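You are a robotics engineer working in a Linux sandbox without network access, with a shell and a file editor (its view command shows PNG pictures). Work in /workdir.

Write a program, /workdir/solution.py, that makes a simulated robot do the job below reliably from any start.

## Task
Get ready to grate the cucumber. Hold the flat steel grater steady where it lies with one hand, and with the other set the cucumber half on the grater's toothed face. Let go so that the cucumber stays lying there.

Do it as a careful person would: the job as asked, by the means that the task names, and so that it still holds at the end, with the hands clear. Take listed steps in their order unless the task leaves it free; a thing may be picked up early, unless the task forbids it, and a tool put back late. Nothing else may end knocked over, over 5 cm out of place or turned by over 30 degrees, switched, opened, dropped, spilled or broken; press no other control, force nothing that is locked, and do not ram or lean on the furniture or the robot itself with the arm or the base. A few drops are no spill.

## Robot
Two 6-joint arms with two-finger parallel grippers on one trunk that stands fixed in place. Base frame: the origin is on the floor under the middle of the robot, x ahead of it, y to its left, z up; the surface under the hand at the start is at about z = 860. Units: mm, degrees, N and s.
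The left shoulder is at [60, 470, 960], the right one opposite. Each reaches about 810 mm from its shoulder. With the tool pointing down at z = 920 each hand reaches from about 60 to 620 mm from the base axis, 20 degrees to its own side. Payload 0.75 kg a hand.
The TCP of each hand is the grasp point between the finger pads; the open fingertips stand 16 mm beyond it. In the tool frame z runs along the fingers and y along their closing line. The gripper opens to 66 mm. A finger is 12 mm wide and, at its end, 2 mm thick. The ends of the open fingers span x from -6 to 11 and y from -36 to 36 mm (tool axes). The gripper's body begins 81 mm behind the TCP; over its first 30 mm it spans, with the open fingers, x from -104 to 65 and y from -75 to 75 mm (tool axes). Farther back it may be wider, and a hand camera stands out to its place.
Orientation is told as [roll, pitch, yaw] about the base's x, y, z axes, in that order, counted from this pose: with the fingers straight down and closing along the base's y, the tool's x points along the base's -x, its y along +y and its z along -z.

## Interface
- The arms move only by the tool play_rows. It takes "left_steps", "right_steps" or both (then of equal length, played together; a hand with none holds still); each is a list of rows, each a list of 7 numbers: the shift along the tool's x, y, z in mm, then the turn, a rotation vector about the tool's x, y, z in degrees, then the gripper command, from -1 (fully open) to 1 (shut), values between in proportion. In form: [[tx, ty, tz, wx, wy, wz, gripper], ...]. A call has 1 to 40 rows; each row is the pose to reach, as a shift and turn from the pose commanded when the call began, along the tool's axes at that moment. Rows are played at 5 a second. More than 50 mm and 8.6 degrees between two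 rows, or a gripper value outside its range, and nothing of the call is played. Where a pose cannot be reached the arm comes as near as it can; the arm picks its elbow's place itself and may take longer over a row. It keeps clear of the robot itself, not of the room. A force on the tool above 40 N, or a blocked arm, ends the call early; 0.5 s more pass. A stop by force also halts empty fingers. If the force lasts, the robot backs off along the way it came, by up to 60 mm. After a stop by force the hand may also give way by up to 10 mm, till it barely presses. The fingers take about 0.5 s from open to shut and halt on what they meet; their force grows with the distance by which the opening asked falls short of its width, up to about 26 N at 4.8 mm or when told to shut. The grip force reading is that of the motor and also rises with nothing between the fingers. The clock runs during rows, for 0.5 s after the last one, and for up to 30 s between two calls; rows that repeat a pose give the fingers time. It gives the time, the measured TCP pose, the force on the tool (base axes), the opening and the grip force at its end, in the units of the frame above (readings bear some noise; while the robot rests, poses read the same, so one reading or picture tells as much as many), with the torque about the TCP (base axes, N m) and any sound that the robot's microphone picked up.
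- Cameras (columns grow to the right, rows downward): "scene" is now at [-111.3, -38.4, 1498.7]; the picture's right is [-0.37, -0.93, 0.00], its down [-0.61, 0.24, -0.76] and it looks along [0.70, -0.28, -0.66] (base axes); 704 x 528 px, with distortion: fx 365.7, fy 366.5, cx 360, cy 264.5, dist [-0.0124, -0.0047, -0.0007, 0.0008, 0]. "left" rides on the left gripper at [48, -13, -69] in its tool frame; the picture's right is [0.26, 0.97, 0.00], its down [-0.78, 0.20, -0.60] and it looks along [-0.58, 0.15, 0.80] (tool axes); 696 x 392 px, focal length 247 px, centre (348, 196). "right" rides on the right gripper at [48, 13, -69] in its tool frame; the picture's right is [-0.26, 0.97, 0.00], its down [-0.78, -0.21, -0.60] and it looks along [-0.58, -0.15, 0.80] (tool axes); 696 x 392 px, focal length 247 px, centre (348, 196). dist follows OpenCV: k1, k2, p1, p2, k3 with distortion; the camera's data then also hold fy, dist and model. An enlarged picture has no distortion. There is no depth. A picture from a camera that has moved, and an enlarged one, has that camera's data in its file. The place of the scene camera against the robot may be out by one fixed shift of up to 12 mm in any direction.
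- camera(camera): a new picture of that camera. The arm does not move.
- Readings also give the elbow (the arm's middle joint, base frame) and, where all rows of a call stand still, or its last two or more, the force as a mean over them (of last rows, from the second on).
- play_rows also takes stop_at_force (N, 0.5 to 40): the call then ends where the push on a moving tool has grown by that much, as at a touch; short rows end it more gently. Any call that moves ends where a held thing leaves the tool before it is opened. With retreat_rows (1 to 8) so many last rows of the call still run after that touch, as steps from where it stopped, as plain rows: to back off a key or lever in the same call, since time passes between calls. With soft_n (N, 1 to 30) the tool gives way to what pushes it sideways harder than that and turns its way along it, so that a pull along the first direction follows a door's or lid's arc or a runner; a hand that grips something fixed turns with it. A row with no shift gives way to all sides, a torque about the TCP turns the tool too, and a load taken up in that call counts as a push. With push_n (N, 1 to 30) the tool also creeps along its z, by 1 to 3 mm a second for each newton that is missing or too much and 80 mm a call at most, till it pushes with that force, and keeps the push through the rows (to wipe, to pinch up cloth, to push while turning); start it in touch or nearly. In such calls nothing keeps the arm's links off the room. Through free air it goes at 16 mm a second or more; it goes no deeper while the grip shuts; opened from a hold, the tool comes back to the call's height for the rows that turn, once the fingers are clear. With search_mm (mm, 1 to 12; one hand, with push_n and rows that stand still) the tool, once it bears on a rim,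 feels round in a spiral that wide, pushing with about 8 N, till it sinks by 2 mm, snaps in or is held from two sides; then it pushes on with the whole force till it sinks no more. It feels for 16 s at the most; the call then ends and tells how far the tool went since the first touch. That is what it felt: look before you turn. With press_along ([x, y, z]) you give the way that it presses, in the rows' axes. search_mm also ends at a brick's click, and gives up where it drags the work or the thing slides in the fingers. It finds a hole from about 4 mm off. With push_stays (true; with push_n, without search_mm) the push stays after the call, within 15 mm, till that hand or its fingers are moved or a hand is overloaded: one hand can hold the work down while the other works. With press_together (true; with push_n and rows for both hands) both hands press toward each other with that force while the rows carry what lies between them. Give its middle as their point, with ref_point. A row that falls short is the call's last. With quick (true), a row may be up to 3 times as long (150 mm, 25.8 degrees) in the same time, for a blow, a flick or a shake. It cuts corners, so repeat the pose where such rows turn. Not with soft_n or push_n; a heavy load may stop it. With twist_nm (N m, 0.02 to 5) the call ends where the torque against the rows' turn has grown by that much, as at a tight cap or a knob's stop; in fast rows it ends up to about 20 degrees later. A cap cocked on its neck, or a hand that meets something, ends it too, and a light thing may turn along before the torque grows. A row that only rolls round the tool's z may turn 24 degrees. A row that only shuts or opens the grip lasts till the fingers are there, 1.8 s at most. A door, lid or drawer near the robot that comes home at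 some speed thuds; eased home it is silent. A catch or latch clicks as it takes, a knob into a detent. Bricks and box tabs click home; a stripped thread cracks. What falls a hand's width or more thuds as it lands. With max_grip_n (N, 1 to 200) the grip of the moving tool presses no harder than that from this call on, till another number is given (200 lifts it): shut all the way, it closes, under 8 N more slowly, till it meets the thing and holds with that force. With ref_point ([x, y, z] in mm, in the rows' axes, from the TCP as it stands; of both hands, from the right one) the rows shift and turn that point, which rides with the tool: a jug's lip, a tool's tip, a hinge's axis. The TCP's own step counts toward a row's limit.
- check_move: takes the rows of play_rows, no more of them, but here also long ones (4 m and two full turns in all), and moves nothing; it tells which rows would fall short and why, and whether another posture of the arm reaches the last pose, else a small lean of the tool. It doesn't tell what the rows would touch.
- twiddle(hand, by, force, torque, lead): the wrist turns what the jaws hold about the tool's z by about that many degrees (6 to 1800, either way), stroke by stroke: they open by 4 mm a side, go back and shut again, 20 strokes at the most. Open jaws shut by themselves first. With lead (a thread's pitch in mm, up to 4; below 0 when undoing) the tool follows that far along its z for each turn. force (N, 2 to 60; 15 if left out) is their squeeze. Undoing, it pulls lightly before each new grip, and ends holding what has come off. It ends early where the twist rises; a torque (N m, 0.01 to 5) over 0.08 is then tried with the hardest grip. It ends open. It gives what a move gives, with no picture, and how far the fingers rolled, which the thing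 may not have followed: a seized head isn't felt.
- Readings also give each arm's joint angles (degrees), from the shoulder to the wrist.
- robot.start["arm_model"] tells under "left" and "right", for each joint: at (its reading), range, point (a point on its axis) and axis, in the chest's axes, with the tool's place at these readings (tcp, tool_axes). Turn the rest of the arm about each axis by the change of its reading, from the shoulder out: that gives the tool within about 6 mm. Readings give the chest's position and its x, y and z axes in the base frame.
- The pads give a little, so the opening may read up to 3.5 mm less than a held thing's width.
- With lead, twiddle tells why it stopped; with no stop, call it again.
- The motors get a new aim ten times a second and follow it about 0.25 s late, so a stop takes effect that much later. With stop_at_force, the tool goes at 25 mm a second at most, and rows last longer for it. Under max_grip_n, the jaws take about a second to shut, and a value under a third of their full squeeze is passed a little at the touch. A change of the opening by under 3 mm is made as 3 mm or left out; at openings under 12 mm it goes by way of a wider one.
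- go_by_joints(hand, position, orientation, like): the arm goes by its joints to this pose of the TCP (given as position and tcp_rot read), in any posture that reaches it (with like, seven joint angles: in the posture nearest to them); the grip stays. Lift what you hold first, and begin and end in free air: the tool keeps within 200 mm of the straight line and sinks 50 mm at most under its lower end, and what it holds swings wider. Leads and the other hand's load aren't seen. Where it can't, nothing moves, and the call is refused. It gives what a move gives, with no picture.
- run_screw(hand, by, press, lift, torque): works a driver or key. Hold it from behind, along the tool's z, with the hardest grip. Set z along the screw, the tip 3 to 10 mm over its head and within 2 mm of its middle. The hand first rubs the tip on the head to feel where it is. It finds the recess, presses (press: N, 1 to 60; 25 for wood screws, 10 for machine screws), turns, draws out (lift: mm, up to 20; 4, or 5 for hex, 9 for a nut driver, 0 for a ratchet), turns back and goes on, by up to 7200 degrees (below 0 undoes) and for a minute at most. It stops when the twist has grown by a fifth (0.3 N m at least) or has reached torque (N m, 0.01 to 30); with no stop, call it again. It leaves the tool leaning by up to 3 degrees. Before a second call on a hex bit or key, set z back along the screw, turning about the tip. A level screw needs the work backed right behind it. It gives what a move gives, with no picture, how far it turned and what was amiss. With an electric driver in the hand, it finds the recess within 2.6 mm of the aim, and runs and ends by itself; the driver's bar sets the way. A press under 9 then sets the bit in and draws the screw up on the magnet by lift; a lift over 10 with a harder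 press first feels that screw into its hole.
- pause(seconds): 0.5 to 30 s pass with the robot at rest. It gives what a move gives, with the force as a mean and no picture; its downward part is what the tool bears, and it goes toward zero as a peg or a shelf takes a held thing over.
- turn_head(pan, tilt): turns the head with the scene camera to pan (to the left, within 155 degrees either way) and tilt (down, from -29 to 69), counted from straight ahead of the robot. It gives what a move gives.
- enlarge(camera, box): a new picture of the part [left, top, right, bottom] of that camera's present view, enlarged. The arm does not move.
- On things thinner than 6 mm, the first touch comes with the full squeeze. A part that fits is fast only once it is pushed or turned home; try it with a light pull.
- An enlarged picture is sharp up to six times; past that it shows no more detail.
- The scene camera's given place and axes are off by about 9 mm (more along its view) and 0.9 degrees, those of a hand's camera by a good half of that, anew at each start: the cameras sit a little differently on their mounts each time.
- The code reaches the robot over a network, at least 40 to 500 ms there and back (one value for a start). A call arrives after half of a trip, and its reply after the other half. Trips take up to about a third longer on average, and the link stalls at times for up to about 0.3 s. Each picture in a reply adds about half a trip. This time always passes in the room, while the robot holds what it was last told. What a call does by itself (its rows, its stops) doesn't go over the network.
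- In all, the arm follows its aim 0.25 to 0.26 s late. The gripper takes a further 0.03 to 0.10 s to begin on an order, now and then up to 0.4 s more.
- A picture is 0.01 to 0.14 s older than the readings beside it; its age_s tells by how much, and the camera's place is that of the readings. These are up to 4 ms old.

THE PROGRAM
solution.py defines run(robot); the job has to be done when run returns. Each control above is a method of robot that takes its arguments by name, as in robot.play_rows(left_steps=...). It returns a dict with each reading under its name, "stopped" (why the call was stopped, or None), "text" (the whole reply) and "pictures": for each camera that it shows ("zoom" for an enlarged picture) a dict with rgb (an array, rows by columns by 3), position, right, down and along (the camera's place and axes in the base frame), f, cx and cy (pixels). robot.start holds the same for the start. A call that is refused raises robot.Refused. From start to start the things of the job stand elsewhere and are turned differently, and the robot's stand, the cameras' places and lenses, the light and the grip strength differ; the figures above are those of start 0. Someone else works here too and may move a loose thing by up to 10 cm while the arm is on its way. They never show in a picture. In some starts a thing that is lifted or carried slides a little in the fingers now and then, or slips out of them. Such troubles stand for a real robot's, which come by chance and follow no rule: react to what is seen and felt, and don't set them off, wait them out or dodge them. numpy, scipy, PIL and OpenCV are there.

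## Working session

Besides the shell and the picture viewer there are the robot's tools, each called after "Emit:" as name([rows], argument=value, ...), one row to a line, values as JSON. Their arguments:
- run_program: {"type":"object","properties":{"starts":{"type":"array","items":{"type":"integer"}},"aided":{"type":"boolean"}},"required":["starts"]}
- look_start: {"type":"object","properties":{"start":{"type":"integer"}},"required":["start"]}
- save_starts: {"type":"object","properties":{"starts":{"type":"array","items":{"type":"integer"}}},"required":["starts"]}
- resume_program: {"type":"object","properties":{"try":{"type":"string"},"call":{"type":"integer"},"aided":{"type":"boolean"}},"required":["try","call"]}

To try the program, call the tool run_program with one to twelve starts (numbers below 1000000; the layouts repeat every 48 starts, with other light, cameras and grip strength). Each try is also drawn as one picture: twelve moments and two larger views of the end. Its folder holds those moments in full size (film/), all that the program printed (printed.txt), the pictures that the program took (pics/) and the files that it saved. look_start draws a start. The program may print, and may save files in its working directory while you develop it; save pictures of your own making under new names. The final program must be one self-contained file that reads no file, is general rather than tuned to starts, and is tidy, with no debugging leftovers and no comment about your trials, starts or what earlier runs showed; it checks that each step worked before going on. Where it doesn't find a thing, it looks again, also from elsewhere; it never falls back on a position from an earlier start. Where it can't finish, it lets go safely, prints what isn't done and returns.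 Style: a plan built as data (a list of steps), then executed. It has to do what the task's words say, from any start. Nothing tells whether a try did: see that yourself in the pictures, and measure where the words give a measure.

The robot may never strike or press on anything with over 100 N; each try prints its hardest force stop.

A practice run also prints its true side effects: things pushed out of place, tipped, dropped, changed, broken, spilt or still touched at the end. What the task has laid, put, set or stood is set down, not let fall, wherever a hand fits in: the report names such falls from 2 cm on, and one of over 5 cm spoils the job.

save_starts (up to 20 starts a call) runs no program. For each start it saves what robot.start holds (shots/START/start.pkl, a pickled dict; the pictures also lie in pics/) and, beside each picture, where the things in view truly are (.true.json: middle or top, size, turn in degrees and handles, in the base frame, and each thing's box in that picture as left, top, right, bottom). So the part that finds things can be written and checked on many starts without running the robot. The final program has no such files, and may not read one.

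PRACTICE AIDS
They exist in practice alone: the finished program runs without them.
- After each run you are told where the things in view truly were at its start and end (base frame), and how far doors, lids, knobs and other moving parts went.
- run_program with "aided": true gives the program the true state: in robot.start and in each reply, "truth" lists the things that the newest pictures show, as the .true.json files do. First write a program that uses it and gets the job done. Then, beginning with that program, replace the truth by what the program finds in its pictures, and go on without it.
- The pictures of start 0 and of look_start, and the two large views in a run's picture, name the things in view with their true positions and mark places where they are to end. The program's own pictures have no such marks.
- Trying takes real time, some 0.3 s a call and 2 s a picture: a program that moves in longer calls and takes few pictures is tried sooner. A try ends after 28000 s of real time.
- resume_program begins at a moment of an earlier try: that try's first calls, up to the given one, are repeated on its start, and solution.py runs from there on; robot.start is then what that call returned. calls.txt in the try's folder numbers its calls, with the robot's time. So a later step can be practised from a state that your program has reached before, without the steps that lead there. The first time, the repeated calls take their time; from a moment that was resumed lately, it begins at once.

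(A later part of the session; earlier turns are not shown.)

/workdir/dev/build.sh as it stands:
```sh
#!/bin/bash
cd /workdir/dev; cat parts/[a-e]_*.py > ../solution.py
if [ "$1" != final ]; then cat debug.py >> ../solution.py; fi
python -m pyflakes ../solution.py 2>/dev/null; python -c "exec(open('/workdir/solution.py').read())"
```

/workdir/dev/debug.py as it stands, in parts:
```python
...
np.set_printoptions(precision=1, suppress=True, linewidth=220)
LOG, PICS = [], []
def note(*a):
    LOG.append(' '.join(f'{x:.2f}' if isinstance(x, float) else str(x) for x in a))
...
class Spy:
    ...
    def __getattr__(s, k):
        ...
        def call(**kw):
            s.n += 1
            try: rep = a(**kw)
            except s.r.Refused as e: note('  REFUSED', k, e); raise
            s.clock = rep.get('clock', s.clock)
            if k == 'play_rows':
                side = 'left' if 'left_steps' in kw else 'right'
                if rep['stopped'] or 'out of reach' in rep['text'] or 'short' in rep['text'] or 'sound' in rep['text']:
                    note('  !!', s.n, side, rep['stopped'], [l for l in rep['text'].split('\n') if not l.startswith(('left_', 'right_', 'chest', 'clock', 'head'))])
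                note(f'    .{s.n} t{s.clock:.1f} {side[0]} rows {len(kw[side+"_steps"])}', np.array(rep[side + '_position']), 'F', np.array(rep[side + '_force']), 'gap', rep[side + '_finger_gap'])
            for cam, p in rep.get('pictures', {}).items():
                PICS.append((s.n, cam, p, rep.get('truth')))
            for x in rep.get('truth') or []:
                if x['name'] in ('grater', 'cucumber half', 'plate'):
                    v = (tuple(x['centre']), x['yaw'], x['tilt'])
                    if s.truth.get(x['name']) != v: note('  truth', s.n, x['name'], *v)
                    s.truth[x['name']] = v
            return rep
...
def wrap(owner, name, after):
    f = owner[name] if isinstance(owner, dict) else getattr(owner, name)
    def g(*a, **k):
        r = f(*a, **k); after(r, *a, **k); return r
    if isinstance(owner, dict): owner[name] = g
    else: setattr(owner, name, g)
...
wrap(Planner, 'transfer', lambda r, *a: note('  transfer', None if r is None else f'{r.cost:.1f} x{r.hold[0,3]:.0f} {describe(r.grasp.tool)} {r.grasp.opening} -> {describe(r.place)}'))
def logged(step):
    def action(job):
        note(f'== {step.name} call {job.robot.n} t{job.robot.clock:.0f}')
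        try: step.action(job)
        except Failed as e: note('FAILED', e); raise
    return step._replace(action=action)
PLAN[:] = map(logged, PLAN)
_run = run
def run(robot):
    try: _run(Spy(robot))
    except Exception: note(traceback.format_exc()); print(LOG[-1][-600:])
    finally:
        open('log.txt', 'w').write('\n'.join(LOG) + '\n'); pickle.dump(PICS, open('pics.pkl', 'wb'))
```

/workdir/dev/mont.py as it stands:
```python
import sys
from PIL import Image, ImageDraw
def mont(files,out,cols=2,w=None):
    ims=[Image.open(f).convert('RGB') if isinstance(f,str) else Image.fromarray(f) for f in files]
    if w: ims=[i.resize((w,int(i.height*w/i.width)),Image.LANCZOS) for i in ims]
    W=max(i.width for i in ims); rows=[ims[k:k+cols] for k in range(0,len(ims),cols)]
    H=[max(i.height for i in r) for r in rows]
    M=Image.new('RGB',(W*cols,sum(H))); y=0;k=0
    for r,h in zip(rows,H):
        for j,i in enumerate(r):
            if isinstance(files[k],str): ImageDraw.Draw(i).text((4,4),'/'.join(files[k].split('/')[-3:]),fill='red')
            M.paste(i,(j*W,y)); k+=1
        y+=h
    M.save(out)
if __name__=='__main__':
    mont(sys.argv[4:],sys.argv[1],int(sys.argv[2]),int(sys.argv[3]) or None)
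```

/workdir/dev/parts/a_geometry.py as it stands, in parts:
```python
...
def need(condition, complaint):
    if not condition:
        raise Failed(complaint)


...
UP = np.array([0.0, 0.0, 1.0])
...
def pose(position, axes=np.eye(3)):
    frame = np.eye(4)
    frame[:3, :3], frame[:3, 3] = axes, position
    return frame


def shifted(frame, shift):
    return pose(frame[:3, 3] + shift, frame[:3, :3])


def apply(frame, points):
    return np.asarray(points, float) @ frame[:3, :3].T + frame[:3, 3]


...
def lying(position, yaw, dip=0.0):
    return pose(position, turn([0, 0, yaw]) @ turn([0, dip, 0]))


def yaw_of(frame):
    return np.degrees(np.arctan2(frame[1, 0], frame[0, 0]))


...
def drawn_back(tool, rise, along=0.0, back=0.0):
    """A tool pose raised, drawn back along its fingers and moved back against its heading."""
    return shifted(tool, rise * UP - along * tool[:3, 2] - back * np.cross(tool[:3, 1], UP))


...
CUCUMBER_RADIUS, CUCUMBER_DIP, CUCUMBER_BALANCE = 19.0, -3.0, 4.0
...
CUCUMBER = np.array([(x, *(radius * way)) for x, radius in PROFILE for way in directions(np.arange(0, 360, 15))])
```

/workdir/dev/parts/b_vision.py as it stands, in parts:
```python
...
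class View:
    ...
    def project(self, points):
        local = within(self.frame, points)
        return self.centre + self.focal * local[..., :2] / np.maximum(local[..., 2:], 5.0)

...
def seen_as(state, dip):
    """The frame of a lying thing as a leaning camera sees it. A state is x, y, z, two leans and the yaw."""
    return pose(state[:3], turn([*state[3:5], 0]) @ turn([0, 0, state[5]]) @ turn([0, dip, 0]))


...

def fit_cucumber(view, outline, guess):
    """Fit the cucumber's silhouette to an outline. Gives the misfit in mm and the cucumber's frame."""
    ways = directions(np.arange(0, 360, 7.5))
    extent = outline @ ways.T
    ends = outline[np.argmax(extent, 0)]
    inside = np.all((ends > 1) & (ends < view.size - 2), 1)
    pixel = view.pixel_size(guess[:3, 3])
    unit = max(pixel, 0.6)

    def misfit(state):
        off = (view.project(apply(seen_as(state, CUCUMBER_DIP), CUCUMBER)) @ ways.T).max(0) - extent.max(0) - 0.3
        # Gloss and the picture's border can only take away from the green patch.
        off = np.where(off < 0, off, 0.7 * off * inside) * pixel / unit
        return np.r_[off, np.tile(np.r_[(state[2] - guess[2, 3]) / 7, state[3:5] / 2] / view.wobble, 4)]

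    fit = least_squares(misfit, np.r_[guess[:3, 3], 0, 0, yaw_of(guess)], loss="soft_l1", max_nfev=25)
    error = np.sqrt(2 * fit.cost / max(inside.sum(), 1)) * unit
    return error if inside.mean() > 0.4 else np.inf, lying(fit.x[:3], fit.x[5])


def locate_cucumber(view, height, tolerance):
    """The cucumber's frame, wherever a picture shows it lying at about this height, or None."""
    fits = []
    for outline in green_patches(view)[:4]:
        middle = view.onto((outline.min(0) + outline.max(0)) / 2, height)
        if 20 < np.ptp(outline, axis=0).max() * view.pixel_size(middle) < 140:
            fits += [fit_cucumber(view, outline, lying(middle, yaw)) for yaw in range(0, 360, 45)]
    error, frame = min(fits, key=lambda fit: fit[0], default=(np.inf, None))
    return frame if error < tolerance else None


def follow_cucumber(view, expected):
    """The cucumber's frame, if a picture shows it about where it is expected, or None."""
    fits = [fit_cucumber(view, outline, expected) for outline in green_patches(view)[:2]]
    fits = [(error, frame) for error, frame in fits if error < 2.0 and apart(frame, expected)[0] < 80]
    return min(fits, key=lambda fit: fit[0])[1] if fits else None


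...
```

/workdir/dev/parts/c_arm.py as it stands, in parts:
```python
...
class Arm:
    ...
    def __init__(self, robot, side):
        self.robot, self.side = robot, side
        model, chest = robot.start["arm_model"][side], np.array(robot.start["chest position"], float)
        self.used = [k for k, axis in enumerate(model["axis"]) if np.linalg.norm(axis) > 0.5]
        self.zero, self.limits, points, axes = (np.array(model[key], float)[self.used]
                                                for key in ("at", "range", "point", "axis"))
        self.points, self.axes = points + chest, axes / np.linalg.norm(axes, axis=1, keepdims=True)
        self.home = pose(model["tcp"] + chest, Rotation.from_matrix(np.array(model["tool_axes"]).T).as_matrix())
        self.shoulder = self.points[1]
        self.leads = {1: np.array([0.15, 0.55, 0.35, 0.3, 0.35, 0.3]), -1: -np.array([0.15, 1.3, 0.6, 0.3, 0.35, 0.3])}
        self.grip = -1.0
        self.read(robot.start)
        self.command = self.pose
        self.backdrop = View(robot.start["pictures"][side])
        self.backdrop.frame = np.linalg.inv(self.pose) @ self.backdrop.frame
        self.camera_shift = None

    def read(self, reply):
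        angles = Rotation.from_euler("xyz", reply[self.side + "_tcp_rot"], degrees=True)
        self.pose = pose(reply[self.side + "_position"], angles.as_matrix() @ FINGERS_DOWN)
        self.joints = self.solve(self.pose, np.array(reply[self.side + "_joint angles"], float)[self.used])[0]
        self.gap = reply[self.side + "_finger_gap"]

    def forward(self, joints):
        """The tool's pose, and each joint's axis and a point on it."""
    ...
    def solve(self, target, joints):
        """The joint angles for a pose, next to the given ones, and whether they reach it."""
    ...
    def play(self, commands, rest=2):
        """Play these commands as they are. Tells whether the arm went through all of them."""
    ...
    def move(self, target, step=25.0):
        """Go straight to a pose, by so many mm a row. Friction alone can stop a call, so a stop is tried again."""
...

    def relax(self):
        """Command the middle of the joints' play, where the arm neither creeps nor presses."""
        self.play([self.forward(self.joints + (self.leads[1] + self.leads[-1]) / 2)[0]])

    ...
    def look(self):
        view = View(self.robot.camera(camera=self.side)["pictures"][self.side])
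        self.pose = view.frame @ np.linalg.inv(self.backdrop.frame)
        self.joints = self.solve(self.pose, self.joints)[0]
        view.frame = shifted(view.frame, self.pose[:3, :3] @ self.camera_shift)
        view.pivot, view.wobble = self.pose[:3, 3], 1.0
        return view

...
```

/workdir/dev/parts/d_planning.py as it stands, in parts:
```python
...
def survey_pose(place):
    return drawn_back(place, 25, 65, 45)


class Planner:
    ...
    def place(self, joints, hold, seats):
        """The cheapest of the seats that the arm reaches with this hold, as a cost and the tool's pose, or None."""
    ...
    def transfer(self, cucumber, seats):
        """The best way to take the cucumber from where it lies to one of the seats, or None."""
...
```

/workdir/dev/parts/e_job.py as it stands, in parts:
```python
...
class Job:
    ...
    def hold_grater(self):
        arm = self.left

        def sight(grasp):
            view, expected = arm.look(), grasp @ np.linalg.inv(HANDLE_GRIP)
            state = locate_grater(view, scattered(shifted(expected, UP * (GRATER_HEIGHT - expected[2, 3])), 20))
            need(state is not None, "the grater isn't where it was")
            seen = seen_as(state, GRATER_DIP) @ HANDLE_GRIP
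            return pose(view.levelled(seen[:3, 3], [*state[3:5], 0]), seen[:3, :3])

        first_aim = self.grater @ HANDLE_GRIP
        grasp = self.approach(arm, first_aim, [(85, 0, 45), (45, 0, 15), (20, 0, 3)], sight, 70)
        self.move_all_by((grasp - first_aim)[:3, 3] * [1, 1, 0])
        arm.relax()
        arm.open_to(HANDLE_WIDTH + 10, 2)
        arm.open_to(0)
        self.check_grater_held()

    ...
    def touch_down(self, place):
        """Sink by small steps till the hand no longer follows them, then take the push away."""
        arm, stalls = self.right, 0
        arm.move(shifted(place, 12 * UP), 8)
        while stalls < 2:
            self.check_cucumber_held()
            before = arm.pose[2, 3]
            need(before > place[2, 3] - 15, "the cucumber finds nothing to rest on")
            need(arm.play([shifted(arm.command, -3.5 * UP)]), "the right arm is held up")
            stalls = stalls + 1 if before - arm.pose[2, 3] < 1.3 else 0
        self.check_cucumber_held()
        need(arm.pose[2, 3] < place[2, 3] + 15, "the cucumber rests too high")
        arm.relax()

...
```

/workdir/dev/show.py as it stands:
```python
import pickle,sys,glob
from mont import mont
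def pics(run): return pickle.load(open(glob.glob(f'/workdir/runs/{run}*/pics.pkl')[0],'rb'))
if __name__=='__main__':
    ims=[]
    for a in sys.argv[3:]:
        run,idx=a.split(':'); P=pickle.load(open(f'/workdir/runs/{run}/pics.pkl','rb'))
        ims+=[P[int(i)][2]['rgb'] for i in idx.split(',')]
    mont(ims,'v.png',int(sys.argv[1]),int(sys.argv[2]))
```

Emit:
resume_program(try="009_start0", call=50, aided=true)

```text
start 0: the program ran to its end; ended at 77 s after 9 calls; force stops 0; side effects: cucumber half is still touched; grater is still touched; picture: runs/010_start0/film.png
truly, at the start (base frame, mm): grater middle [466.0, 13.0, 878.0], turned -90.0 degrees; cucumber half middle [497.0, -167.0, 879.0], turned -75.0 degrees; sponge middle [630.0, 670.0, 876.0]; plate middle [500.0, 0.0, 871.0], turned -90.0 degrees; dish brush middle [580.0, 980.0, 930.0], turned -82.0 degrees; tea strainer middle [630.0, 500.0, 884.0], turned 75.0 degrees
truly, at the end (base frame, mm): grater middle [466.0, 14.0, 878.0], turned -91.0 degrees; cucumber half middle [547.0, 18.0, 892.0], turned -138.0 degrees; plate middle [500.0, 0.0, 871.0], turned -90.0 degrees; small glass bowl middle [640.0, 300.0, 884.0], turned -90.0 degrees; teaspoon middle [650.0, -275.0, 867.0], turned -6.0 degrees; spoon middle [660.0, -335.0, 869.0], turned 3.0 degrees; large glass bowl middle [800.0, 335.0, 895.0], turned -90.0 degrees; mask brush middle [640.0, -396.0, 864.0], turned 8.0 degrees
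truly, parts that move: kitchen scale tare button slides from 0 (shut) to 2 (open) mm: -0 at the start, -0 to -0 on the way, -0 at the end
every row is in reach
[534.9, 12.6, 915.4] [44.8, 46.6, 0.0, 53.0, 3.3, 42.7, -0.2] [-6.3, -6.2, 2.4] 881.6 [[543.0, 17.0, 907.0]]
[536.9, 13.1, 915.8] [44.7, 46.6, 0.0, 53.0, 3.4, 42.1, -0.4] [4.5, 4.9, 6.0] 881.5 [[545.0, 17.0, 908.0]]
[537.0, 13.2, 913.2] [44.7, 46.9, 0.0, 53.1, 3.4, 41.7, -0.4] [3.6, 6.2, 5.9] 881.5 [[545.0, 17.0, 905.0]]
[537.2, 13.5, 910.5] [44.7, 47.1, 0.0, 53.2, 3.4, 41.4, -0.5] [3.6, 5.7, 6.0] 881.5 [[545.0, 18.0, 902.0]]
[537.7, 13.4, 907.0] [44.7, 47.4, 0.0, 53.4, 3.5, 41.0, -0.5] [4.1, 4.4, 6.6] 881.5 [[546.0, 18.0, 899.0]]
[537.5, 13.3, 901.9] [44.7, 47.6, 0.0, 53.8, 3.5, 40.4, -0.6] [4.5, 4.8, 5.1] 881.5 [[546.0, 18.0, 894.0]]
[538.2, 13.7, 900.2] [44.7, 47.7, 0.0, 54.2, 3.6, 39.6, -0.7] [2.1, 2.5, 6.1] 881.5 [[546.0, 18.0, 892.0]]
[538.6, 14.2, 900.0] [44.7, 47.7, 0.0, 54.3, 3.6, 39.2, -0.7] [4.6, 5.0, 8.0] 881.4 [[547.0, 18.0, 892.0]]
clock: 76.7
left_position: [369.1, 25.8, 881.4]
left_tcp_rot: [-1.7, -31.1, 4.0]
left_force: [0.0, 0.8, 1.5]
left_mean force: [-0.58, 0.88, 1.38]
left_torque: [0.04, 0.14, 0.05]
left_finger_gap: 27.5
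left_finger_force: 26.8
left_joint angles: [65.2, 34.0, 0.0, 80.3, -34.2, 57.0, 85.5]
left_elbow: [150.9, 273.0, 1176.0]
right_position: [538.6, 14.2, 900.0]
right_tcp_rot: [4.0, -38.8, 41.9]
right_force: [4.6, 5.0, 8.0]
right_mean force: [4.8, 5.51, 7.64]
right_torque: [-0.36, 0.33, 0.04]
right_finger_gap: 36.7
right_finger_force: 24.9
right_joint angles: [44.7, 47.7, 0.0, 54.3, 3.6, 39.2, -0.7]
right_elbow: [245.9, -285.9, 1118.0]
right joints allow a turn about the tool's z of: [170.0, -170.0]
chest position: [-0.0, -0.1, 960.0]
chest axes: [[1.0, 0.0, 0.0001], [0.0, 1.0, 0.0], [-0.0001, 0.0, 1.0]]
head pan, tilt: [-5.0, 47.0]
```

```bash
cd /workdir/dev/parts; cat > ../ed.py <<'E'
import glob
def sub(f,a,b):
    f=glob.glob(f'/workdir/dev/parts/{f}_*.py')[0] if len(f)==1 else f
    s=open(f).read(); assert s.count(a)==1,(f,a,s.count(a)); open(f,'w').write(s.replace(a,b))
def span(f,a,z,b):
    f=glob.glob(f'/workdir/dev/parts/{f}_*.py')[0] if len(f)==1 else f
    s=open(f).read(); assert s.count(a)==1,(f,a,s.count(a)); i=s.index(a); j=s.index(z,i+1) if z else len(s); open(f,'w').write(s[:i]+b+s[j:])
E
cd ..; python - <<'E'
from ed import *
span('b','    def misfit(state):\n        off = (view.project(apply(seen_as(state, CUCUMBER_DIP)','def locate_cucumber','''    start = np.r_[guess[:3, 3], yaw_of(guess)]

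    def misfit(state):
        off = (view.project(apply(lying(state[:3], state[3], CUCUMBER_DIP), CUCUMBER)) @ ways.T).max(0) - extent.max(0) - 0.3
        # Gloss and the picture's border can only take away from the green patch.
        off = np.where(off < 0, off, 0.7 * off * inside) * pixel / unit
        return np.r_[off, np.tile((state - start)[2:] / [7 * view.wobble, yaw_spread], 4)]

    fit = least_squares(misfit, start, loss="soft_l1", max_nfev=25)
    error = np.sqrt(2 * fit.cost / max(inside.sum(), 1)) * unit
    return error if inside.mean() > 0.4 else np.inf, lying(fit.x[:3], fit.x[3])


''')
sub('b','def fit_cucumber(view, outline, guess):','def fit_cucumber(view, outline, guess, yaw_spread):')
sub('b','lying(middle, yaw)) for','lying(middle, yaw), 500) for')
sub('b','fit_cucumber(view, outline, expected) for','fit_cucumber(view, outline, expected, 8) for')
sub('b','    unit = max(pixel, 0.6)\n\n','    unit = max(pixel, 0.6)\n')
sub('c','-np.array([0.15, 1.3, 0.6','-np.array([0.15, 1.8, 0.6')
sub('c','''    def relax(self):''','''    def sink(self, mm):
        """Lower the command by the shoulder alone, so that no other joint turns back. Gives the way truly made."""
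        before, joints = self.pose[2, 3], self.solve(self.command, self.joints)[0]
        joints[1] += np.degrees(mm / np.linalg.norm((self.pose[:3, 3] - self.shoulder)[:2]))
        need(self.play([self.forward(joints)[0]]), f"the {self.side} arm is held up")
        return before - self.pose[2, 3]

    def relax(self):''')
sub('e','''            before = arm.pose[2, 3]
            need(before > place[2, 3] - 15, "the cucumber finds nothing to rest on")
            need(arm.play([shifted(arm.command, -3.5 * UP)]), "the right arm is held up")
            stalls = stalls + 1 if before - arm.pose[2, 3] < 1.3 else 0
''','''            need(arm.pose[2, 3] > place[2, 3] - 15, "the cucumber finds nothing to rest on")
            stalls = stalls + 1 if arm.sink(4) < 1.3 else 0
''')
sub('e','''        arm.relax()

    def release''','''        arm.sink(-8)

    def release''')
sub('debug.py','''def logged(step):''','''def extra_look(r, job):
    if getattr(job, 'dbg_for', None) is not job.measured_for:
        job.dbg_for = job.measured_for; note('  extra look')
        job.right.move(drawn_back(job.transfer.place, 18, 20, 10), 12); job.right.look()
        job.right.move(survey_pose(job.transfer.place), 15)
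wrap(Arm, 'look', lambda v, arm: VIEWS.__setitem__(len(PICS) - 1, (v.frame.copy(), arm.pose.copy(), arm.gap)))
VIEWS = {}
def logged(step):''')
sub('debug.py','''        try: step.action(job)
''','''        try:
            step.action(job)
            if step.name == 'measure the face' and EXTRA: extra_look(None, job)
''')
sub('debug.py','''pickle.dump(PICS, open('pics.pkl', 'wb'))''','''pickle.dump(PICS, open('pics.pkl', 'wb')); pickle.dump(VIEWS, open('views.pkl', 'wb'))''')
sub('debug.py','LOG, PICS = [], []','LOG, PICS, EXTRA = [], [], True')
sub('debug.py',"'gap', rep[side + '_finger_gap'])","'gap', rep[side + '_finger_gap'], 'Lz', rep['left_position'][2], rep['left_force'][2])")
E
./build.sh
```

```text
(no output)
```

Emit:
run_program(starts=[1,3,4,6,13,14,21,26,28,32], aided=true)

```text
start 1: the program ran to its end; ended at 114 s after 74 calls; force stops 0; side effects: none; picture: runs/011_start1/film.png
truly, at the start (base frame, mm): grater middle [466.0, 13.0, 878.0], turned -90.0 degrees; cucumber half middle [580.0, -188.0, 879.0], turned 106.0 degrees; plate middle [500.0, 0.0, 871.0], turned -90.0 degrees; small glass bowl middle [640.0, 300.0, 884.0], turned -90.0 degrees; teaspoon middle [650.0, -275.0, 867.0], turned -6.0 degrees
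truly, at the end (base frame, mm): grater middle [466.0, 14.0, 878.0], turned -90.0 degrees; cucumber half middle [527.0, 7.0, 893.0], turned 44.0 degrees; kitchen scale tare button middle [590.0, -609.0, 879.0], slid to -0.0 (shut 0.0, open 2.0); small glass bowl middle [640.0, 300.0, 884.0], turned -90.0 degrees; tea strainer middle [630.0, 500.0, 884.0], turned 75.0 degrees; mask brush middle [640.0, -396.0, 864.0], turned 8.0 degrees
truly, parts that move: kitchen scale tare button slides from 0 (shut) to 2 (open) mm: -0 at the start, -0 to -0 on the way, -0 at the end
The cucumber half lies on the grater's face and the hands are clear.

start 3: the program ran to its end; ended at 120 s after 79 calls; force stops 0; side effects: none; picture: runs/011_start3/film.png
truly, at the start (base frame, mm): grater middle [516.0, -36.0, 878.0], turned -90.0 degrees; cucumber half middle [563.0, -227.0, 879.0], turned 90.0 degrees; plate middle [550.0, -50.0, 871.0], turned -90.0 degrees; teaspoon middle [700.0, -325.0, 867.0], turned -6.0 degrees
truly, at the end (base frame, mm): grater middle [514.0, -37.0, 878.0], turned -91.0 degrees; cucumber half middle [573.0, -42.0, 893.0], turned 49.0 degrees; kitchen scale tare button middle [640.0, -659.0, 879.0], slid to -0.0 (shut 0.0, open 2.0)
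truly, parts that move: kitchen scale tare button slides from 0 (shut) to 2 (open) mm: -0 at the start, -0 to -0 on the way, -0 at the end
The cucumber half lies on the grater's face and the hands are clear.

start 4: the program ran to its end; ended at 130 s after 75 calls; force stops 0; side effects: none; picture: runs/011_start4/film.png
truly, at the start (base frame, mm): grater middle [416.0, 13.0, 878.0], turned -90.0 degrees; cucumber half middle [339.0, -281.0, 879.0], turned -82.0 degrees; plate middle [450.0, 0.0, 871.0], turned -90.0 degrees; teaspoon middle [600.0, -275.0, 867.0], turned -6.0 degrees; spoon middle [610.0, -335.0, 869.0], turned 3.0 degrees; mask brush middle [590.0, -396.0, 864.0], turned 8.0 degrees; small glass bowl middle [590.0, 300.0, 884.0], turned -90.0 degrees
truly, at the end (base frame, mm): grater middle [415.0, 12.0, 878.0], turned -90.0 degrees; cucumber half middle [474.0, 8.0, 893.0], turned 45.0 degrees; kitchen scale tare button middle [540.0, -609.0, 879.0], slid to -0.0 (shut 0.0, open 2.0); small glass bowl middle [590.0, 300.0, 884.0], turned -90.0 degrees; tea strainer middle [580.0, 500.0, 884.0], turned 75.0 degrees; mask brush middle [590.0, -396.0, 864.0], turned 8.0 degrees; kitchen scale middle [630.0, -560.0, 869.0], turned -94.0 degrees; spoon middle [610.0, -335.0, 869.0], turned 3.0 degrees
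truly, parts that move: kitchen scale tare button slides from 0 (shut) to 2 (open) mm: -0 at the start, -0 to -0 on the way, -0 at the end
The cucumber half lies on the grater's face and the hands are clear.

start 6: the program ran to its end; ended at 266 s after 166 calls; force stops 0; side effects: none; picture: runs/011_start6/film.png
truly, at the start (base frame, mm): grater middle [516.0, 64.0, 878.0], turned -90.0 degrees; cucumber half middle [495.0, -247.0, 879.0], turned 135.0 degrees; plate middle [550.0, 50.0, 871.0], turned -90.0 degrees; sponge middle [680.0, 720.0, 876.0]; tea strainer middle [680.0, 550.0, 884.0], turned 75.0 degrees; dish brush middle [630.0, 1030.0, 930.0], turned -82.0 degrees; teaspoon middle [700.0, -225.0, 867.0], turned -6.0 degrees
truly, at the end (base frame, mm): grater middle [516.0, 59.0, 878.0], turned -92.0 degrees; cucumber half middle [627.0, 11.0, 887.0], turned -129.0 degrees; kitchen scale tare button middle [640.0, -559.0, 879.0], slid to -0.0 (shut 0.0, open 2.0); small glass bowl middle [690.0, 350.0, 884.0], turned -90.0 degrees
truly, parts that move: kitchen scale tare button slides from 0 (shut) to 2 (open) mm: -0 at the start, -0 to -0 on the way, -0 at the end
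Could not check the result: the cucumber doesn't lie on the face.
Could not choose how to take the cucumber: the right hand can't get at the cucumber.
Could not choose how to take the cucumber: the right hand can't get at the cucumber.
Could not choose how to take the cucumber: the right hand can't get at the cucumber.
Could not choose how to take the cucumber: the right hand can't get at the cucumber.
Could not choose how to take the cucumber: the right hand can't get at the cucumber.
Could not choose how to take the cucumber: the right hand can't get at the cucumber.
Could not choose how to take the cucumber: the right hand can't get at the cucumber.
Could not choose how to take the cucumber: the right hand can't get at the cucumber.
Not done: find the cucumber; choose how to take the cucumber; measure the face; check the hold on the grater; pick up the cucumber; set the cucumber on the face; let go of the cucumber; see that the cucumber stays; let go of the grater and clear the hands; check the result.

start 13: the program ran to its end; ended at 225 s after 179 calls; force stops 0; side effects: none; picture: runs/011_start13/film.png
truly, at the start (base frame, mm): grater middle [516.0, 63.0, 878.0], turned -90.0 degrees; cucumber half middle [617.0, -153.0, 879.0], turned -175.0 degrees; plate middle [550.0, 50.0, 871.0], turned -90.0 degrees
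truly, at the end (base frame, mm): grater middle [515.0, 60.0, 878.0], turned -89.0 degrees; cucumber half middle [571.0, 61.0, 893.0], turned -127.0 degrees; kitchen scale tare button middle [640.0, -559.0, 879.0], slid to -0.0 (shut 0.0, open 2.0); small glass bowl middle [690.0, 350.0, 884.0], turned -90.0 degrees
truly, parts that move: kitchen scale tare button slides from 0 (shut) to 2 (open) mm: -0 at the start, -0 to -0 on the way, -0 at the end
Could not check the result: the cucumber doesn't lie on the face.
Could not find the grater: the grater isn't in sight.
Could not hold the grater: the grater isn't where it was.
Could not choose how to take the cucumber: the right hand can't get at the cucumber.
Could not choose how to take the cucumber: the right hand can't get at the cucumber.
Could not choose how to take the cucumber: the right hand can't get at the cucumber.
Could not choose how to take the cucumber: the right hand can't get at the cucumber.
Could not choose how to take the cucumber: the right hand can't get at the cucumber.
Could not choose how to take the cucumber: the right hand can't get at the cucumber.
Not done: find the cucumber; choose how to take the cucumber; measure the face; check the hold on the grater; pick up the cucumber; set the cucumber on the face; let go of the cucumber; see that the cucumber stays; let go of the grater and clear the hands; check the result.

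start 14: the program ran to its end; ended at 372 s after 235 calls; force stops 0; side effects: none; picture: runs/011_start14/film.png
truly, at the start (base frame, mm): grater middle [416.0, 63.0, 878.0], turned -90.0 degrees; cucumber half middle [535.0, -130.0, 879.0], turned -107.0 degrees; plate middle [450.0, 50.0, 871.0], turned -90.0 degrees; teaspoon middle [600.0, -225.0, 867.0], turned -6.0 degrees; small glass bowl middle [590.0, 350.0, 884.0], turned -90.0 degrees; spoon middle [610.0, -285.0, 869.0], turned 3.0 degrees; mask brush middle [590.0, -346.0, 864.0], turned 8.0 degrees
truly, at the end (base frame, mm): grater middle [415.0, 63.0, 878.0], turned -90.0 degrees; cucumber half middle [483.0, 69.0, 892.0], turned -130.0 degrees; kitchen scale tare button middle [540.0, -559.0, 879.0], slid to -0.0 (shut 0.0, open 2.0); small glass bowl middle [590.0, 350.0, 884.0], turned -90.0 degrees; kitchen scale middle [630.0, -510.0, 869.0], turned -94.0 degrees; mask brush middle [590.0, -346.0, 864.0], turned 8.0 degrees; plate middle [450.0, 50.0, 871.0], turned -90.0 degrees
truly, parts that move: kitchen scale tare button slides from 0 (shut) to 2 (open) mm: -0 at the start, -0 to -0 on the way, -0 at the end
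Could not see that the cucumber stays: the cucumber hasn't stayed on the face.
Could not pick up the cucumber: the thing to take has been moved.
Could not check the result: the grater isn't in sight.
Could not hold the grater: the grater isn't where it was.
Could not hold the grater: the grater isn't where it was.
Could not hold the grater: the grater isn't where it was.
Could not hold the grater: the grater isn't where it was.
Could not hold the grater: the grater isn't where it was.
Could not hold the grater: the grater isn't where it was.
Not done: find the grater; hold the grater; find the cucumber; choose how to take the cucumber; measure the face; check the hold on the grater; pick up the cucumber; set the cucumber on the face; let go of the cucumber; see that the cucumber stays; let go of the grater and clear the hands; check the result.

start 21: the program ran to its end; ended at 145 s after 75 calls; force stops 0; side effects: none; picture: runs/011_start21/film.png
truly, at the start (base frame, mm): grater middle [466.0, 64.0, 878.0], turned -90.0 degrees; cucumber half middle [354.0, -154.0, 879.0], turned -13.0 degrees; plate middle [500.0, 50.0, 871.0], turned -90.0 degrees; teaspoon middle [650.0, -225.0, 867.0], turned -6.0 degrees; mask brush middle [641.0, -346.0, 864.0], turned 8.0 degrees; spoon middle [660.0, -285.0, 869.0], turned 3.0 degrees
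truly, at the end (base frame, mm): grater middle [465.0, 63.0, 878.0], turned -90.0 degrees; cucumber half middle [524.0, 59.0, 893.0], turned 51.0 degrees; kitchen scale tare button middle [590.0, -559.0, 879.0], slid to -0.0 (shut 0.0, open 2.0); small glass bowl middle [640.0, 350.0, 884.0], turned -90.0 degrees; plate middle [500.0, 50.0, 871.0], turned -90.0 degrees; tea strainer middle [630.0, 550.0, 884.0], turned 75.0 degrees
truly, parts that move: kitchen scale tare button slides from 0 (shut) to 2 (open) mm: -0 at the start, -0 to -0 on the way, -0 at the end
The cucumber half lies on the grater's face and the hands are clear.

start 26: the program ran to its end; ended at 194 s after 121 calls; force stops 0; side effects: none; picture: runs/011_start26/film.png
truly, at the start (base frame, mm): grater middle [516.0, 64.0, 878.0], turned -90.0 degrees; cucumber half middle [556.0, -210.0, 879.0], turned 112.0 degrees; plate middle [550.0, 50.0, 871.0], turned -90.0 degrees; teaspoon middle [700.0, -225.0, 867.0], turned -6.0 degrees; small glass bowl middle [690.0, 350.0, 884.0], turned -90.0 degrees
truly, at the end (base frame, mm): grater middle [516.0, 62.0, 878.0], turned -90.0 degrees; cucumber half middle [573.0, 51.0, 893.0], turned 40.0 degrees; kitchen scale tare button middle [640.0, -559.0, 879.0], slid to -0.0 (shut 0.0, open 2.0); small glass bowl middle [690.0, 350.0, 884.0], turned -90.0 degrees
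truly, parts that move: kitchen scale tare button slides from 0 (shut) to 2 (open) mm: -0 at the start, -0 to -0 on the way, -0 at the end
Could not pick up the cucumber: the fingers don't get to their place.
Could not pick up the cucumber: the fingers don't get to their place.
The cucumber half lies on the grater's face and the hands are clear.

start 28: the program ran to its end; ended at 317 s after 223 calls; force stops 0; side effects: none; picture: runs/011_start28/film.png
truly, at the start (base frame, mm): grater middle [416.0, 164.0, 878.0], turned -90.0 degrees; cucumber half middle [401.0, -182.0, 879.0], turned 127.0 degrees; plate middle [450.0, 150.0, 871.0], turned -90.0 degrees; teaspoon middle [600.0, -125.0, 867.0], turned -6.0 degrees; mask brush middle [591.0, -246.0, 864.0], turned 8.0 degrees; spoon middle [610.0, -185.0, 869.0], turned 3.0 degrees; small glass bowl middle [590.0, 450.0, 884.0], turned -90.0 degrees
truly, at the end (base frame, mm): grater middle [416.0, 163.0, 878.0], turned -90.0 degrees; cucumber half middle [489.0, 157.0, 892.0], turned -132.0 degrees; kitchen scale tare button middle [540.0, -459.0, 879.0], slid to -0.0 (shut 0.0, open 2.0); plate middle [450.0, 150.0, 871.0], turned -90.0 degrees; small glass bowl middle [590.0, 450.0, 884.0], turned -90.0 degrees; kitchen scale middle [630.0, -410.0, 869.0], turned -94.0 degrees; mask brush middle [591.0, -246.0, 864.0], turned 8.0 degrees
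truly, parts that move: kitchen scale tare button slides from 0 (shut) to 2 (open) mm: -0 at the start, -0 to -0 on the way, -0 at the end
Could not check the result: the cucumber doesn't lie on the face.
Could not find the cucumber: the cucumber isn't in sight.
Could not find the cucumber: the cucumber isn't in sight.
Could not find the cucumber: the cucumber isn't in sight.
Could not find the cucumber: the cucumber isn't in sight.
Could not find the cucumber: the cucumber isn't in sight.
Could not find the cucumber: the cucumber isn't in sight.
Could not find the cucumber: the cucumber isn't in sight.
Could not find the cucumber: the cucumber isn't in sight.
Not done: find the cucumber; choose how to take the cucumber; measure the face; check the hold on the grater; pick up the cucumber; set the cucumber on the face; let go of the cucumber; see that the cucumber stays; let go of the grater and clear the hands; check the result.

start 32: the program ran to its end; ended at 67 s after 57 calls; force stops 0; side effects: none; picture: runs/011_start32/film.png
truly, at the start (base frame, mm): grater middle [416.0, -37.0, 878.0], turned -90.0 degrees; cucumber half middle [362.0, -306.0, 879.0], turned -86.0 degrees; plate middle [450.0, -50.0, 871.0], turned -90.0 degrees; small glass bowl middle [590.0, 250.0, 884.0], turned -90.0 degrees; teaspoon middle [600.0, -325.0, 867.0], turned -6.0 degrees
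truly, at the end (base frame, mm): grater middle [415.0, -38.0, 878.0], turned -90.0 degrees; cucumber half middle [362.0, -306.0, 879.0], turned -86.0 degrees; tea strainer middle [580.0, 450.0, 884.0], turned 75.0 degrees; kitchen scale tare button middle [540.0, -659.0, 879.0], slid to -0.0 (shut 0.0, open 2.0); small glass bowl middle [590.0, 250.0, 884.0], turned -90.0 degrees; mask brush middle [590.0, -446.0, 864.0], turned 8.0 degrees; kitchen scale middle [630.0, -610.0, 869.0], turned -94.0 degrees; spoon middle [610.0, -385.0, 869.0], turned 3.0 degrees; sponge middle [580.0, 620.0, 876.0]; teaspoon middle [600.0, -325.0, 867.0], turned -6.0 degrees
truly, parts that move: kitchen scale tare button slides from 0 (shut) to 2 (open) mm: -0 at the start, -0 to -0 on the way, -0 at the end
Could not choose how to take the cucumber: the right hand can't get at the cucumber.
Could not choose how to take the cucumber: the right hand can't get at the cucumber.
Could not choose how to take the cucumber: the right hand can't get at the cucumber.
Could not choose how to take the cucumber: the right hand can't get at the cucumber.
Could not choose how to take the cucumber: the right hand can't get at the cucumber.
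Could not choose how to take the cucumber: the right hand can't get at the cucumber.
Could not choose how to take the cucumber: the right hand can't get at the cucumber.
Could not choose how to take the cucumber: the right hand can't get at the cucumber.
Could not choose how to take the cucumber: the right hand can't get at the cucumber.
Not done: find the cucumber; choose how to take the cucumber; measure the face; check the hold on the grater; pick up the cucumber; set the cucumber on the face; let go of the cucumber; see that the cucumber stays; let go of the grater and clear the hands; check the result.
```

```bash
cd /workdir; L(){ awk -v a="$2" -v b="$3" '$0~a{p=1} p{print} p&&$0~b{exit}' runs/$1/log.txt | cut -c1-150; }; L 011_start6 'set the cuc' 'FAILED' | grep -v 'rows [0-9]* .*XX' | grep -v '^   move . \[ 290\|^   move l'; echo ------; L 011_start14 'set the cuc' 'FAILED'
```

```text
== set the cucumber on the face call 44 t68
    .45 t73.1 r rows 21 [565.   47.1 922.8] F [-25.2 -23.6  -2.1] gap 37.10 Lz 888.10 1.60
  truth 45 cucumber half (579.0, 58.0, 917.0) -133.00 5
   move r [565.3  45.8 929.7] h45 p49 r3 err [-0.3  1.3 -6.9] q [45.1 53.3 43.5  3.8 35.1 -0.9]
  follow 17 (array([-2.9, -2.4,  5.4]), 6, 'vs expected', array([-2.9, -2.4,  5.4]))
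    .47 t75.2 r rows 5 [566.3  47.9 901.7] F [-16.1 -14.9   2.4] gap 37.10 Lz 888.10 1.70
  truth 47 cucumber half (580.0, 59.0, 895.0) -133.00 5
   move r [567.4  48.3 906.2] h45 p49 r3 err [-1.1 -0.4 -4.5] q [45.  55.4 43.2  4.3 34.1 -1.3]
    .48 t76.5 r rows 3 [567.8  49.  902.7] F [2.9 2.5 4.7] gap 37.10 Lz 888.10 0.80
  truth 48 cucumber half (582.0, 60.0, 897.0) -133.00 5
    .49 t77.8 r rows 3 [567.6  48.8 900.9] F [-0.9 -1.6  5.3] gap 37.10 Lz 888.10 0.60
  truth 49 cucumber half (582.0, 60.0, 895.0) -133.00 5
    .50 t79.1 r rows 3 [568.3  49.  899.3] F [5.4 4.8 4. ] gap 37.10 Lz 888.00 1.30
  truth 50 cucumber half (582.0, 60.0, 892.0) -133.00 8
    .51 t80.4 r rows 3 [568.3  49.  899.3] F [2.8 3.3 7.8] gap 37.10 Lz 888.00 1.50
    .52 t81.7 r rows 3 [568.3  49.  899.3] F [-6.6 -8.2  6.7] gap 37.10 Lz 888.00 1.20
    .53 t83.0 r rows 3 [567.9  48.6 899.5] F [-20.8 -21.6   1.7] gap 37.10 Lz 888.00 1.20
  truth 53 cucumber half (582.0, 60.0, 893.0) -133.00 8
== let go of the cucumber call 53 t83
    .54 t84.9 r rows 6 [566.7  48.6 895.6] F [ 0.2 -0.4  4.8] gap 41.80 Lz 888.00 1.30
    .55 t87.0 r rows 6 [565.5  50.  895.8] F [-20.  -20.2   1.2] gap 45.90 Lz 888.00 1.50
  truth 55 cucumber half (582.0, 59.0, 893.0) -133.00 8
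    .56 t88.9 r rows 6 [564.7  50.6 896. ] F [-16.5 -14.8   1.2] gap 50.70 Lz 887.90 1.50
  truth 56 grater (517.0, 63.0, 878.0) -91.00 5
  truth 56 cucumber half (582.0, 59.0, 893.0) -134.00 8
    .57 t90.8 r rows 6 [564.6  51.9 895.9] F [4.8 6.3 6. ] gap 56.40 Lz 887.90 0.50
  truth 57 grater (517.0, 63.0, 878.0) -92.00 5
  truth 57 cucumber half (582.0, 58.0, 893.0) -134.00 8
    .58 t94.5 r rows 15 [559.6  42.1 922.8] F [24.5 23.7 -2.8] gap 56.40 Lz 887.80 1.70
  truth 58 grater (516.0, 63.0, 878.0) -92.00 5
  truth 58 cucumber half (582.0, 57.0, 893.0) -134.00 8
   move r [557.7  44.1 931.3] h45 p48 r3 err [ 1.9 -2.  -8.5] q [45.1 51.5 46.5  3.9 34.9 -0.6]
== see that the cucumber stays call 58 t94
    .59 t97.0 r rows 9 [505.8 -14.9 970. ] F [17.  16.9 -1.1] gap 56.40 Lz 887.80 1.20
   move r [505.  -18.  967.5] h45 p49 r3 err [0.8 3.1 2.5] q [44.7 29.5 78.3  7.2 22.8 -4.5]
  truth 60 cucumber half (582.0, 58.0, 893.0) -134.00 8
  follow 18 (array([581.2,  56. , 893.2]), -138, 'vs expected', array([-1.2,  4.4,  1.7]))
== let go of the grater and clear the hands call 61 t99
    .62 t103.7 r rows 17 [ 284.6 -479.6 1081.6] F [ 3.1  0.7 -8.1] gap 56.40 Lz 887.80 0.90
    .63 t105.4 l rows 4 [411.2  54.  887.7] F [ 2.6 -4.2  1.3] gap 36.00 Lz 887.70 1.30
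    .64 t107.1 l rows 4 [411.4  54.1 887.7] F [ 1.8 -3.9  2.2] gap 66.00 Lz 887.70 2.20
    .65 t109.6 l rows 9 [399.8  55.1 927.6] F [ 1.1 -0.1 -8.3] gap 66.00 Lz 927.60 -8.30
    .66 t111.3 l rows 5 [380.3  55.3 979.7] F [  0.8   1.2 -10.6] gap 66.00 Lz 979.70 -10.60
    .67 t114.4 l rows 12 [ 292.1  377.  1089.1] F [ 2.6 -2.8 -7.4] gap 66.00 Lz 1089.10 -7.40
== check the result call 67 t114
  grater fit 20 [513.6  54.6 878.2   0.1  -0.9  -1.1] 128 0.85
  plate [551.6  42.6 880. ]
  cucumber 21 None
FAILED the cucumber doesn't lie on the face
------
== set the cucumber on the face call 50 t75
    .51 t78.3 r rows 13 [480.2  47.5 931.1] F [-17.2 -21.5  -4. ] gap 37.40 Lz 888.90 -0.60
  truth 51 grater (415.0, 63.0, 878.0) -90.00 5
  truth 51 cucumber half (478.0, 66.0, 922.0) -126.00 8
   move r [481.6  47.2 931.8] h44 p38 r3 err [-1.4  0.3 -0.7] q [51.5 43.1 56.4 -3.  42.8  9.5]
  truth 52 cucumber half (479.0, 66.0, 922.0) -126.00 8
  follow 20 (array([-2.7,  1.3, -3. ]), 1, 'vs expected', array([-2.7,  1.3, -3. ]))
    .53 t80.1 r rows 3 [480.7  46.1 935.4] F [10.2 11.6 -4.9] gap 37.40 Lz 888.90 0.40
  truth 53 cucumber half (479.0, 65.0, 925.0) -127.00 9
   move r [479.8  45.3 935. ] h44 p38 r3 err [0.9 0.8 0.4] q [51.4 42.7 56.2 -2.9 43.4  9.8]
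    .54 t81.9 r rows 5 [485.2  49.5 917. ] F [-14.6 -19.8  -0.2] gap 37.40 Lz 889.00 -0.50
  truth 54 cucumber half (483.0, 68.0, 907.0) -127.00 8
   move r [484.1  49.5 917. ] h44 p38 r3 err [ 1.1 -0.   0. ] q [51.4 45.  55.6 -3.3 41.7  9.9]
    .55 t83.3 r rows 3 [485.9  50.1 913.2] F [-18.  -21.7  -2.9] gap 37.40 Lz 889.00 0.60
  truth 55 cucumber half (484.0, 69.0, 903.0) -127.00 9
    .56 t84.8 r rows 3 [486.4  51.1 912.5] F [-5.8 -7.3  1.7] gap 37.40 Lz 889.00 -0.50
  truth 56 cucumber half (484.0, 70.0, 903.0) -127.00 9
    .57 t86.2 r rows 3 [486.1  50.4 906. ] F [-14.  -17.6  -0.5] gap 37.40 Lz 889.00 0.70
  truth 57 grater (415.0, 63.0, 878.0) -91.00 5
  truth 57 cucumber half (484.0, 69.0, 896.0) -127.00 9
    .58 t87.5 r rows 3 [486.5  50.9 903.4] F [-16.  -20.9  -1.6] gap 37.40 Lz 889.00 0.00
  truth 58 cucumber half (484.0, 70.0, 894.0) -127.00 9
    .59 t88.9 r rows 3 [487.1  51.3 903.2] F [-1.9 -3.5  5. ] gap 37.40 Lz 888.90 -0.40
  truth 59 cucumber half (485.0, 70.0, 894.0) -127.00 9
    .60 t90.3 r rows 3 [487.5  51.5 902.8] F [-2.7 -2.7  6. ] gap 37.40 Lz 888.90 0.60
  truth 60 cucumber half (486.0, 71.0, 893.0) -127.00 9
    .61 t91.7 r rows 3 [487.6  51.4 902.8] F [6.4 8.5 4.4] gap 37.40 Lz 888.80 -0.40
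  truth 61 cucumber half (486.0, 70.0, 893.0) -127.00 9
== let go of the cucumber call 61 t92
    .62 t93.7 r rows 6 [487.4  51.7 902.3] F [4.2 6.6 3.5] gap 42.50 Lz 888.80 0.20
  truth 62 cucumber half (485.0, 72.0, 893.0) -127.00 7
    .63 t95.7 r rows 6 [487.3  50.9 901.1] F [-6.4 -8.2 -0.4] gap 46.40 Lz 888.80 -0.40
    .64 t97.8 r rows 6 [487.7  50.6 900.9] F [-2.4 -3.5  0.2] gap 51.50 Lz 888.80 0.50
    .65 t100.0 r rows 6 [486.8  50.3 900.4] F [-8.  -8.9 -1. ] gap 57.30 Lz 888.80 -0.30
    .66 t103.8 r rows 15 [481.9  41.4 929.4] F [ 9.3 10.3 -5.5] gap 57.30 Lz 888.80 -0.80
  truth 66 grater (415.0, 63.0, 878.0) -90.00 5
   move r [481.2  44.1 937.6] h44 p37 r3 err [ 0.7 -2.7 -8.2] q [51.3 43.5 55.2 -3.6 45.6  9.9]
== see that the cucumber stays call 66 t104
    .67 t106.2 r rows 8 [427.6  -9.3 982.4] F [14.2 17.5  1.2] gap 57.30 Lz 888.80 0.10
  truth 67 cucumber half (485.0, 72.0, 892.0) -127.00 7
   move r [427.3  -9.9 978.1] h44 p38 r3 err [0.3 0.6 4.3] q [52.2 23.5 80.5 -4.  37.7 11.6]
  follow 21 None
FAILED the cucumber hasn't stayed on the face
```

```bash
cd /workdir; grep -A400 'FAILED' runs/011_start6/log.txt | grep 'truth\|==\|FAILED' | head -14; echo; grep -B3 -A3 'FAILED' runs/011_start13/log.txt | grep -v '^    \.' | head -32 | cut -c1-140; cd dev; python show.py 4 480 011_start6:21 011_start13:21,22,23 011_start14:21 011_start28:20,21,22
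```

```text
FAILED the cucumber doesn't lie on the face
== find the grater call 72 t118
== hold the grater call 75 t122
  truth 92 grater (517.0, 61.0, 878.0) -91.00 5
  truth 92 cucumber half (582.0, 57.0, 893.0) -133.00 8
== find the cucumber call 92 t149
  truth 95 grater (516.0, 61.0, 878.0) -91.00 5
== choose how to take the cucumber call 100 t159
FAILED the right hand can't get at the cucumber
== find the cucumber call 100 t159
  truth 101 grater (517.0, 61.0, 878.0) -91.00 5
  truth 104 grater (517.0, 61.0, 878.0) -91.00 4
== choose how to take the cucumber call 110 t174
FAILED the right hand can't get at the cucumber

  grater fit 27 [510.9  58.9 878.3   0.2  -1.2   1.7] 127 0.81
  plate [548.9  48.9 880. ]
  cucumber 28 None
FAILED the cucumber doesn't lie on the face
== find the grater call 80 t113
  grater fit 30 [492.9  62.2 878.   -0.1   0.    4.9] 42 0.29
  grater fit 31 [ 691.2 -312.6  878.     0.     0.1   17.4] 43 0.22
--
  grater fit 45 [ 827.7 -332.1  850.6   -0.9    3.5  136.1] 58 0.29
  grater fit 45 [432.5  47.3 854.5  -0.9  10.7  74.7] 28 0.15
  grater fit 45 [555.3  89.7 858.7  -1.6   4.3  18. ] 71 0.55
FAILED the grater isn't in sight
== find the grater call 102 t136
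   move l [ 300.  380. 1080.] h-0 p0 r0 err [-2.   1.1  1.1] q [ 20.3 -20.1 106.5   0.3  93.1  20.1]
--
   move l [368.8  52.5 959.5] h6 p35 r0 err [-0.7 -0.7  1.5] q [ 65.8  25.3  80.5 -36.6  66.4  84.4]
  grater fit 62 [484.7  61.2 882.   -1.3   3.6   0.9] 76 0.44
FAILED the grater isn't where it was
== find the grater call 125 t162
   move l [ 300.  380. 1080.] h-0 p0 r0 err [0.2 1.  0.1] q [ 20.1 -19.4 106.1   0.3  93.3  20.1]
--
== choose how to take the cucumber call 150 t195
  transfer None
  transfer None
FAILED the right hand can't get at the cucumber
== find the cucumber call 150 t195
  cucumber 75 (array([  877.3, -1034. ,   879. ]), 143)
  cucumber 76 None
--
== choose how to take the cucumber call 156 t199
  transfer None
  transfer None
```

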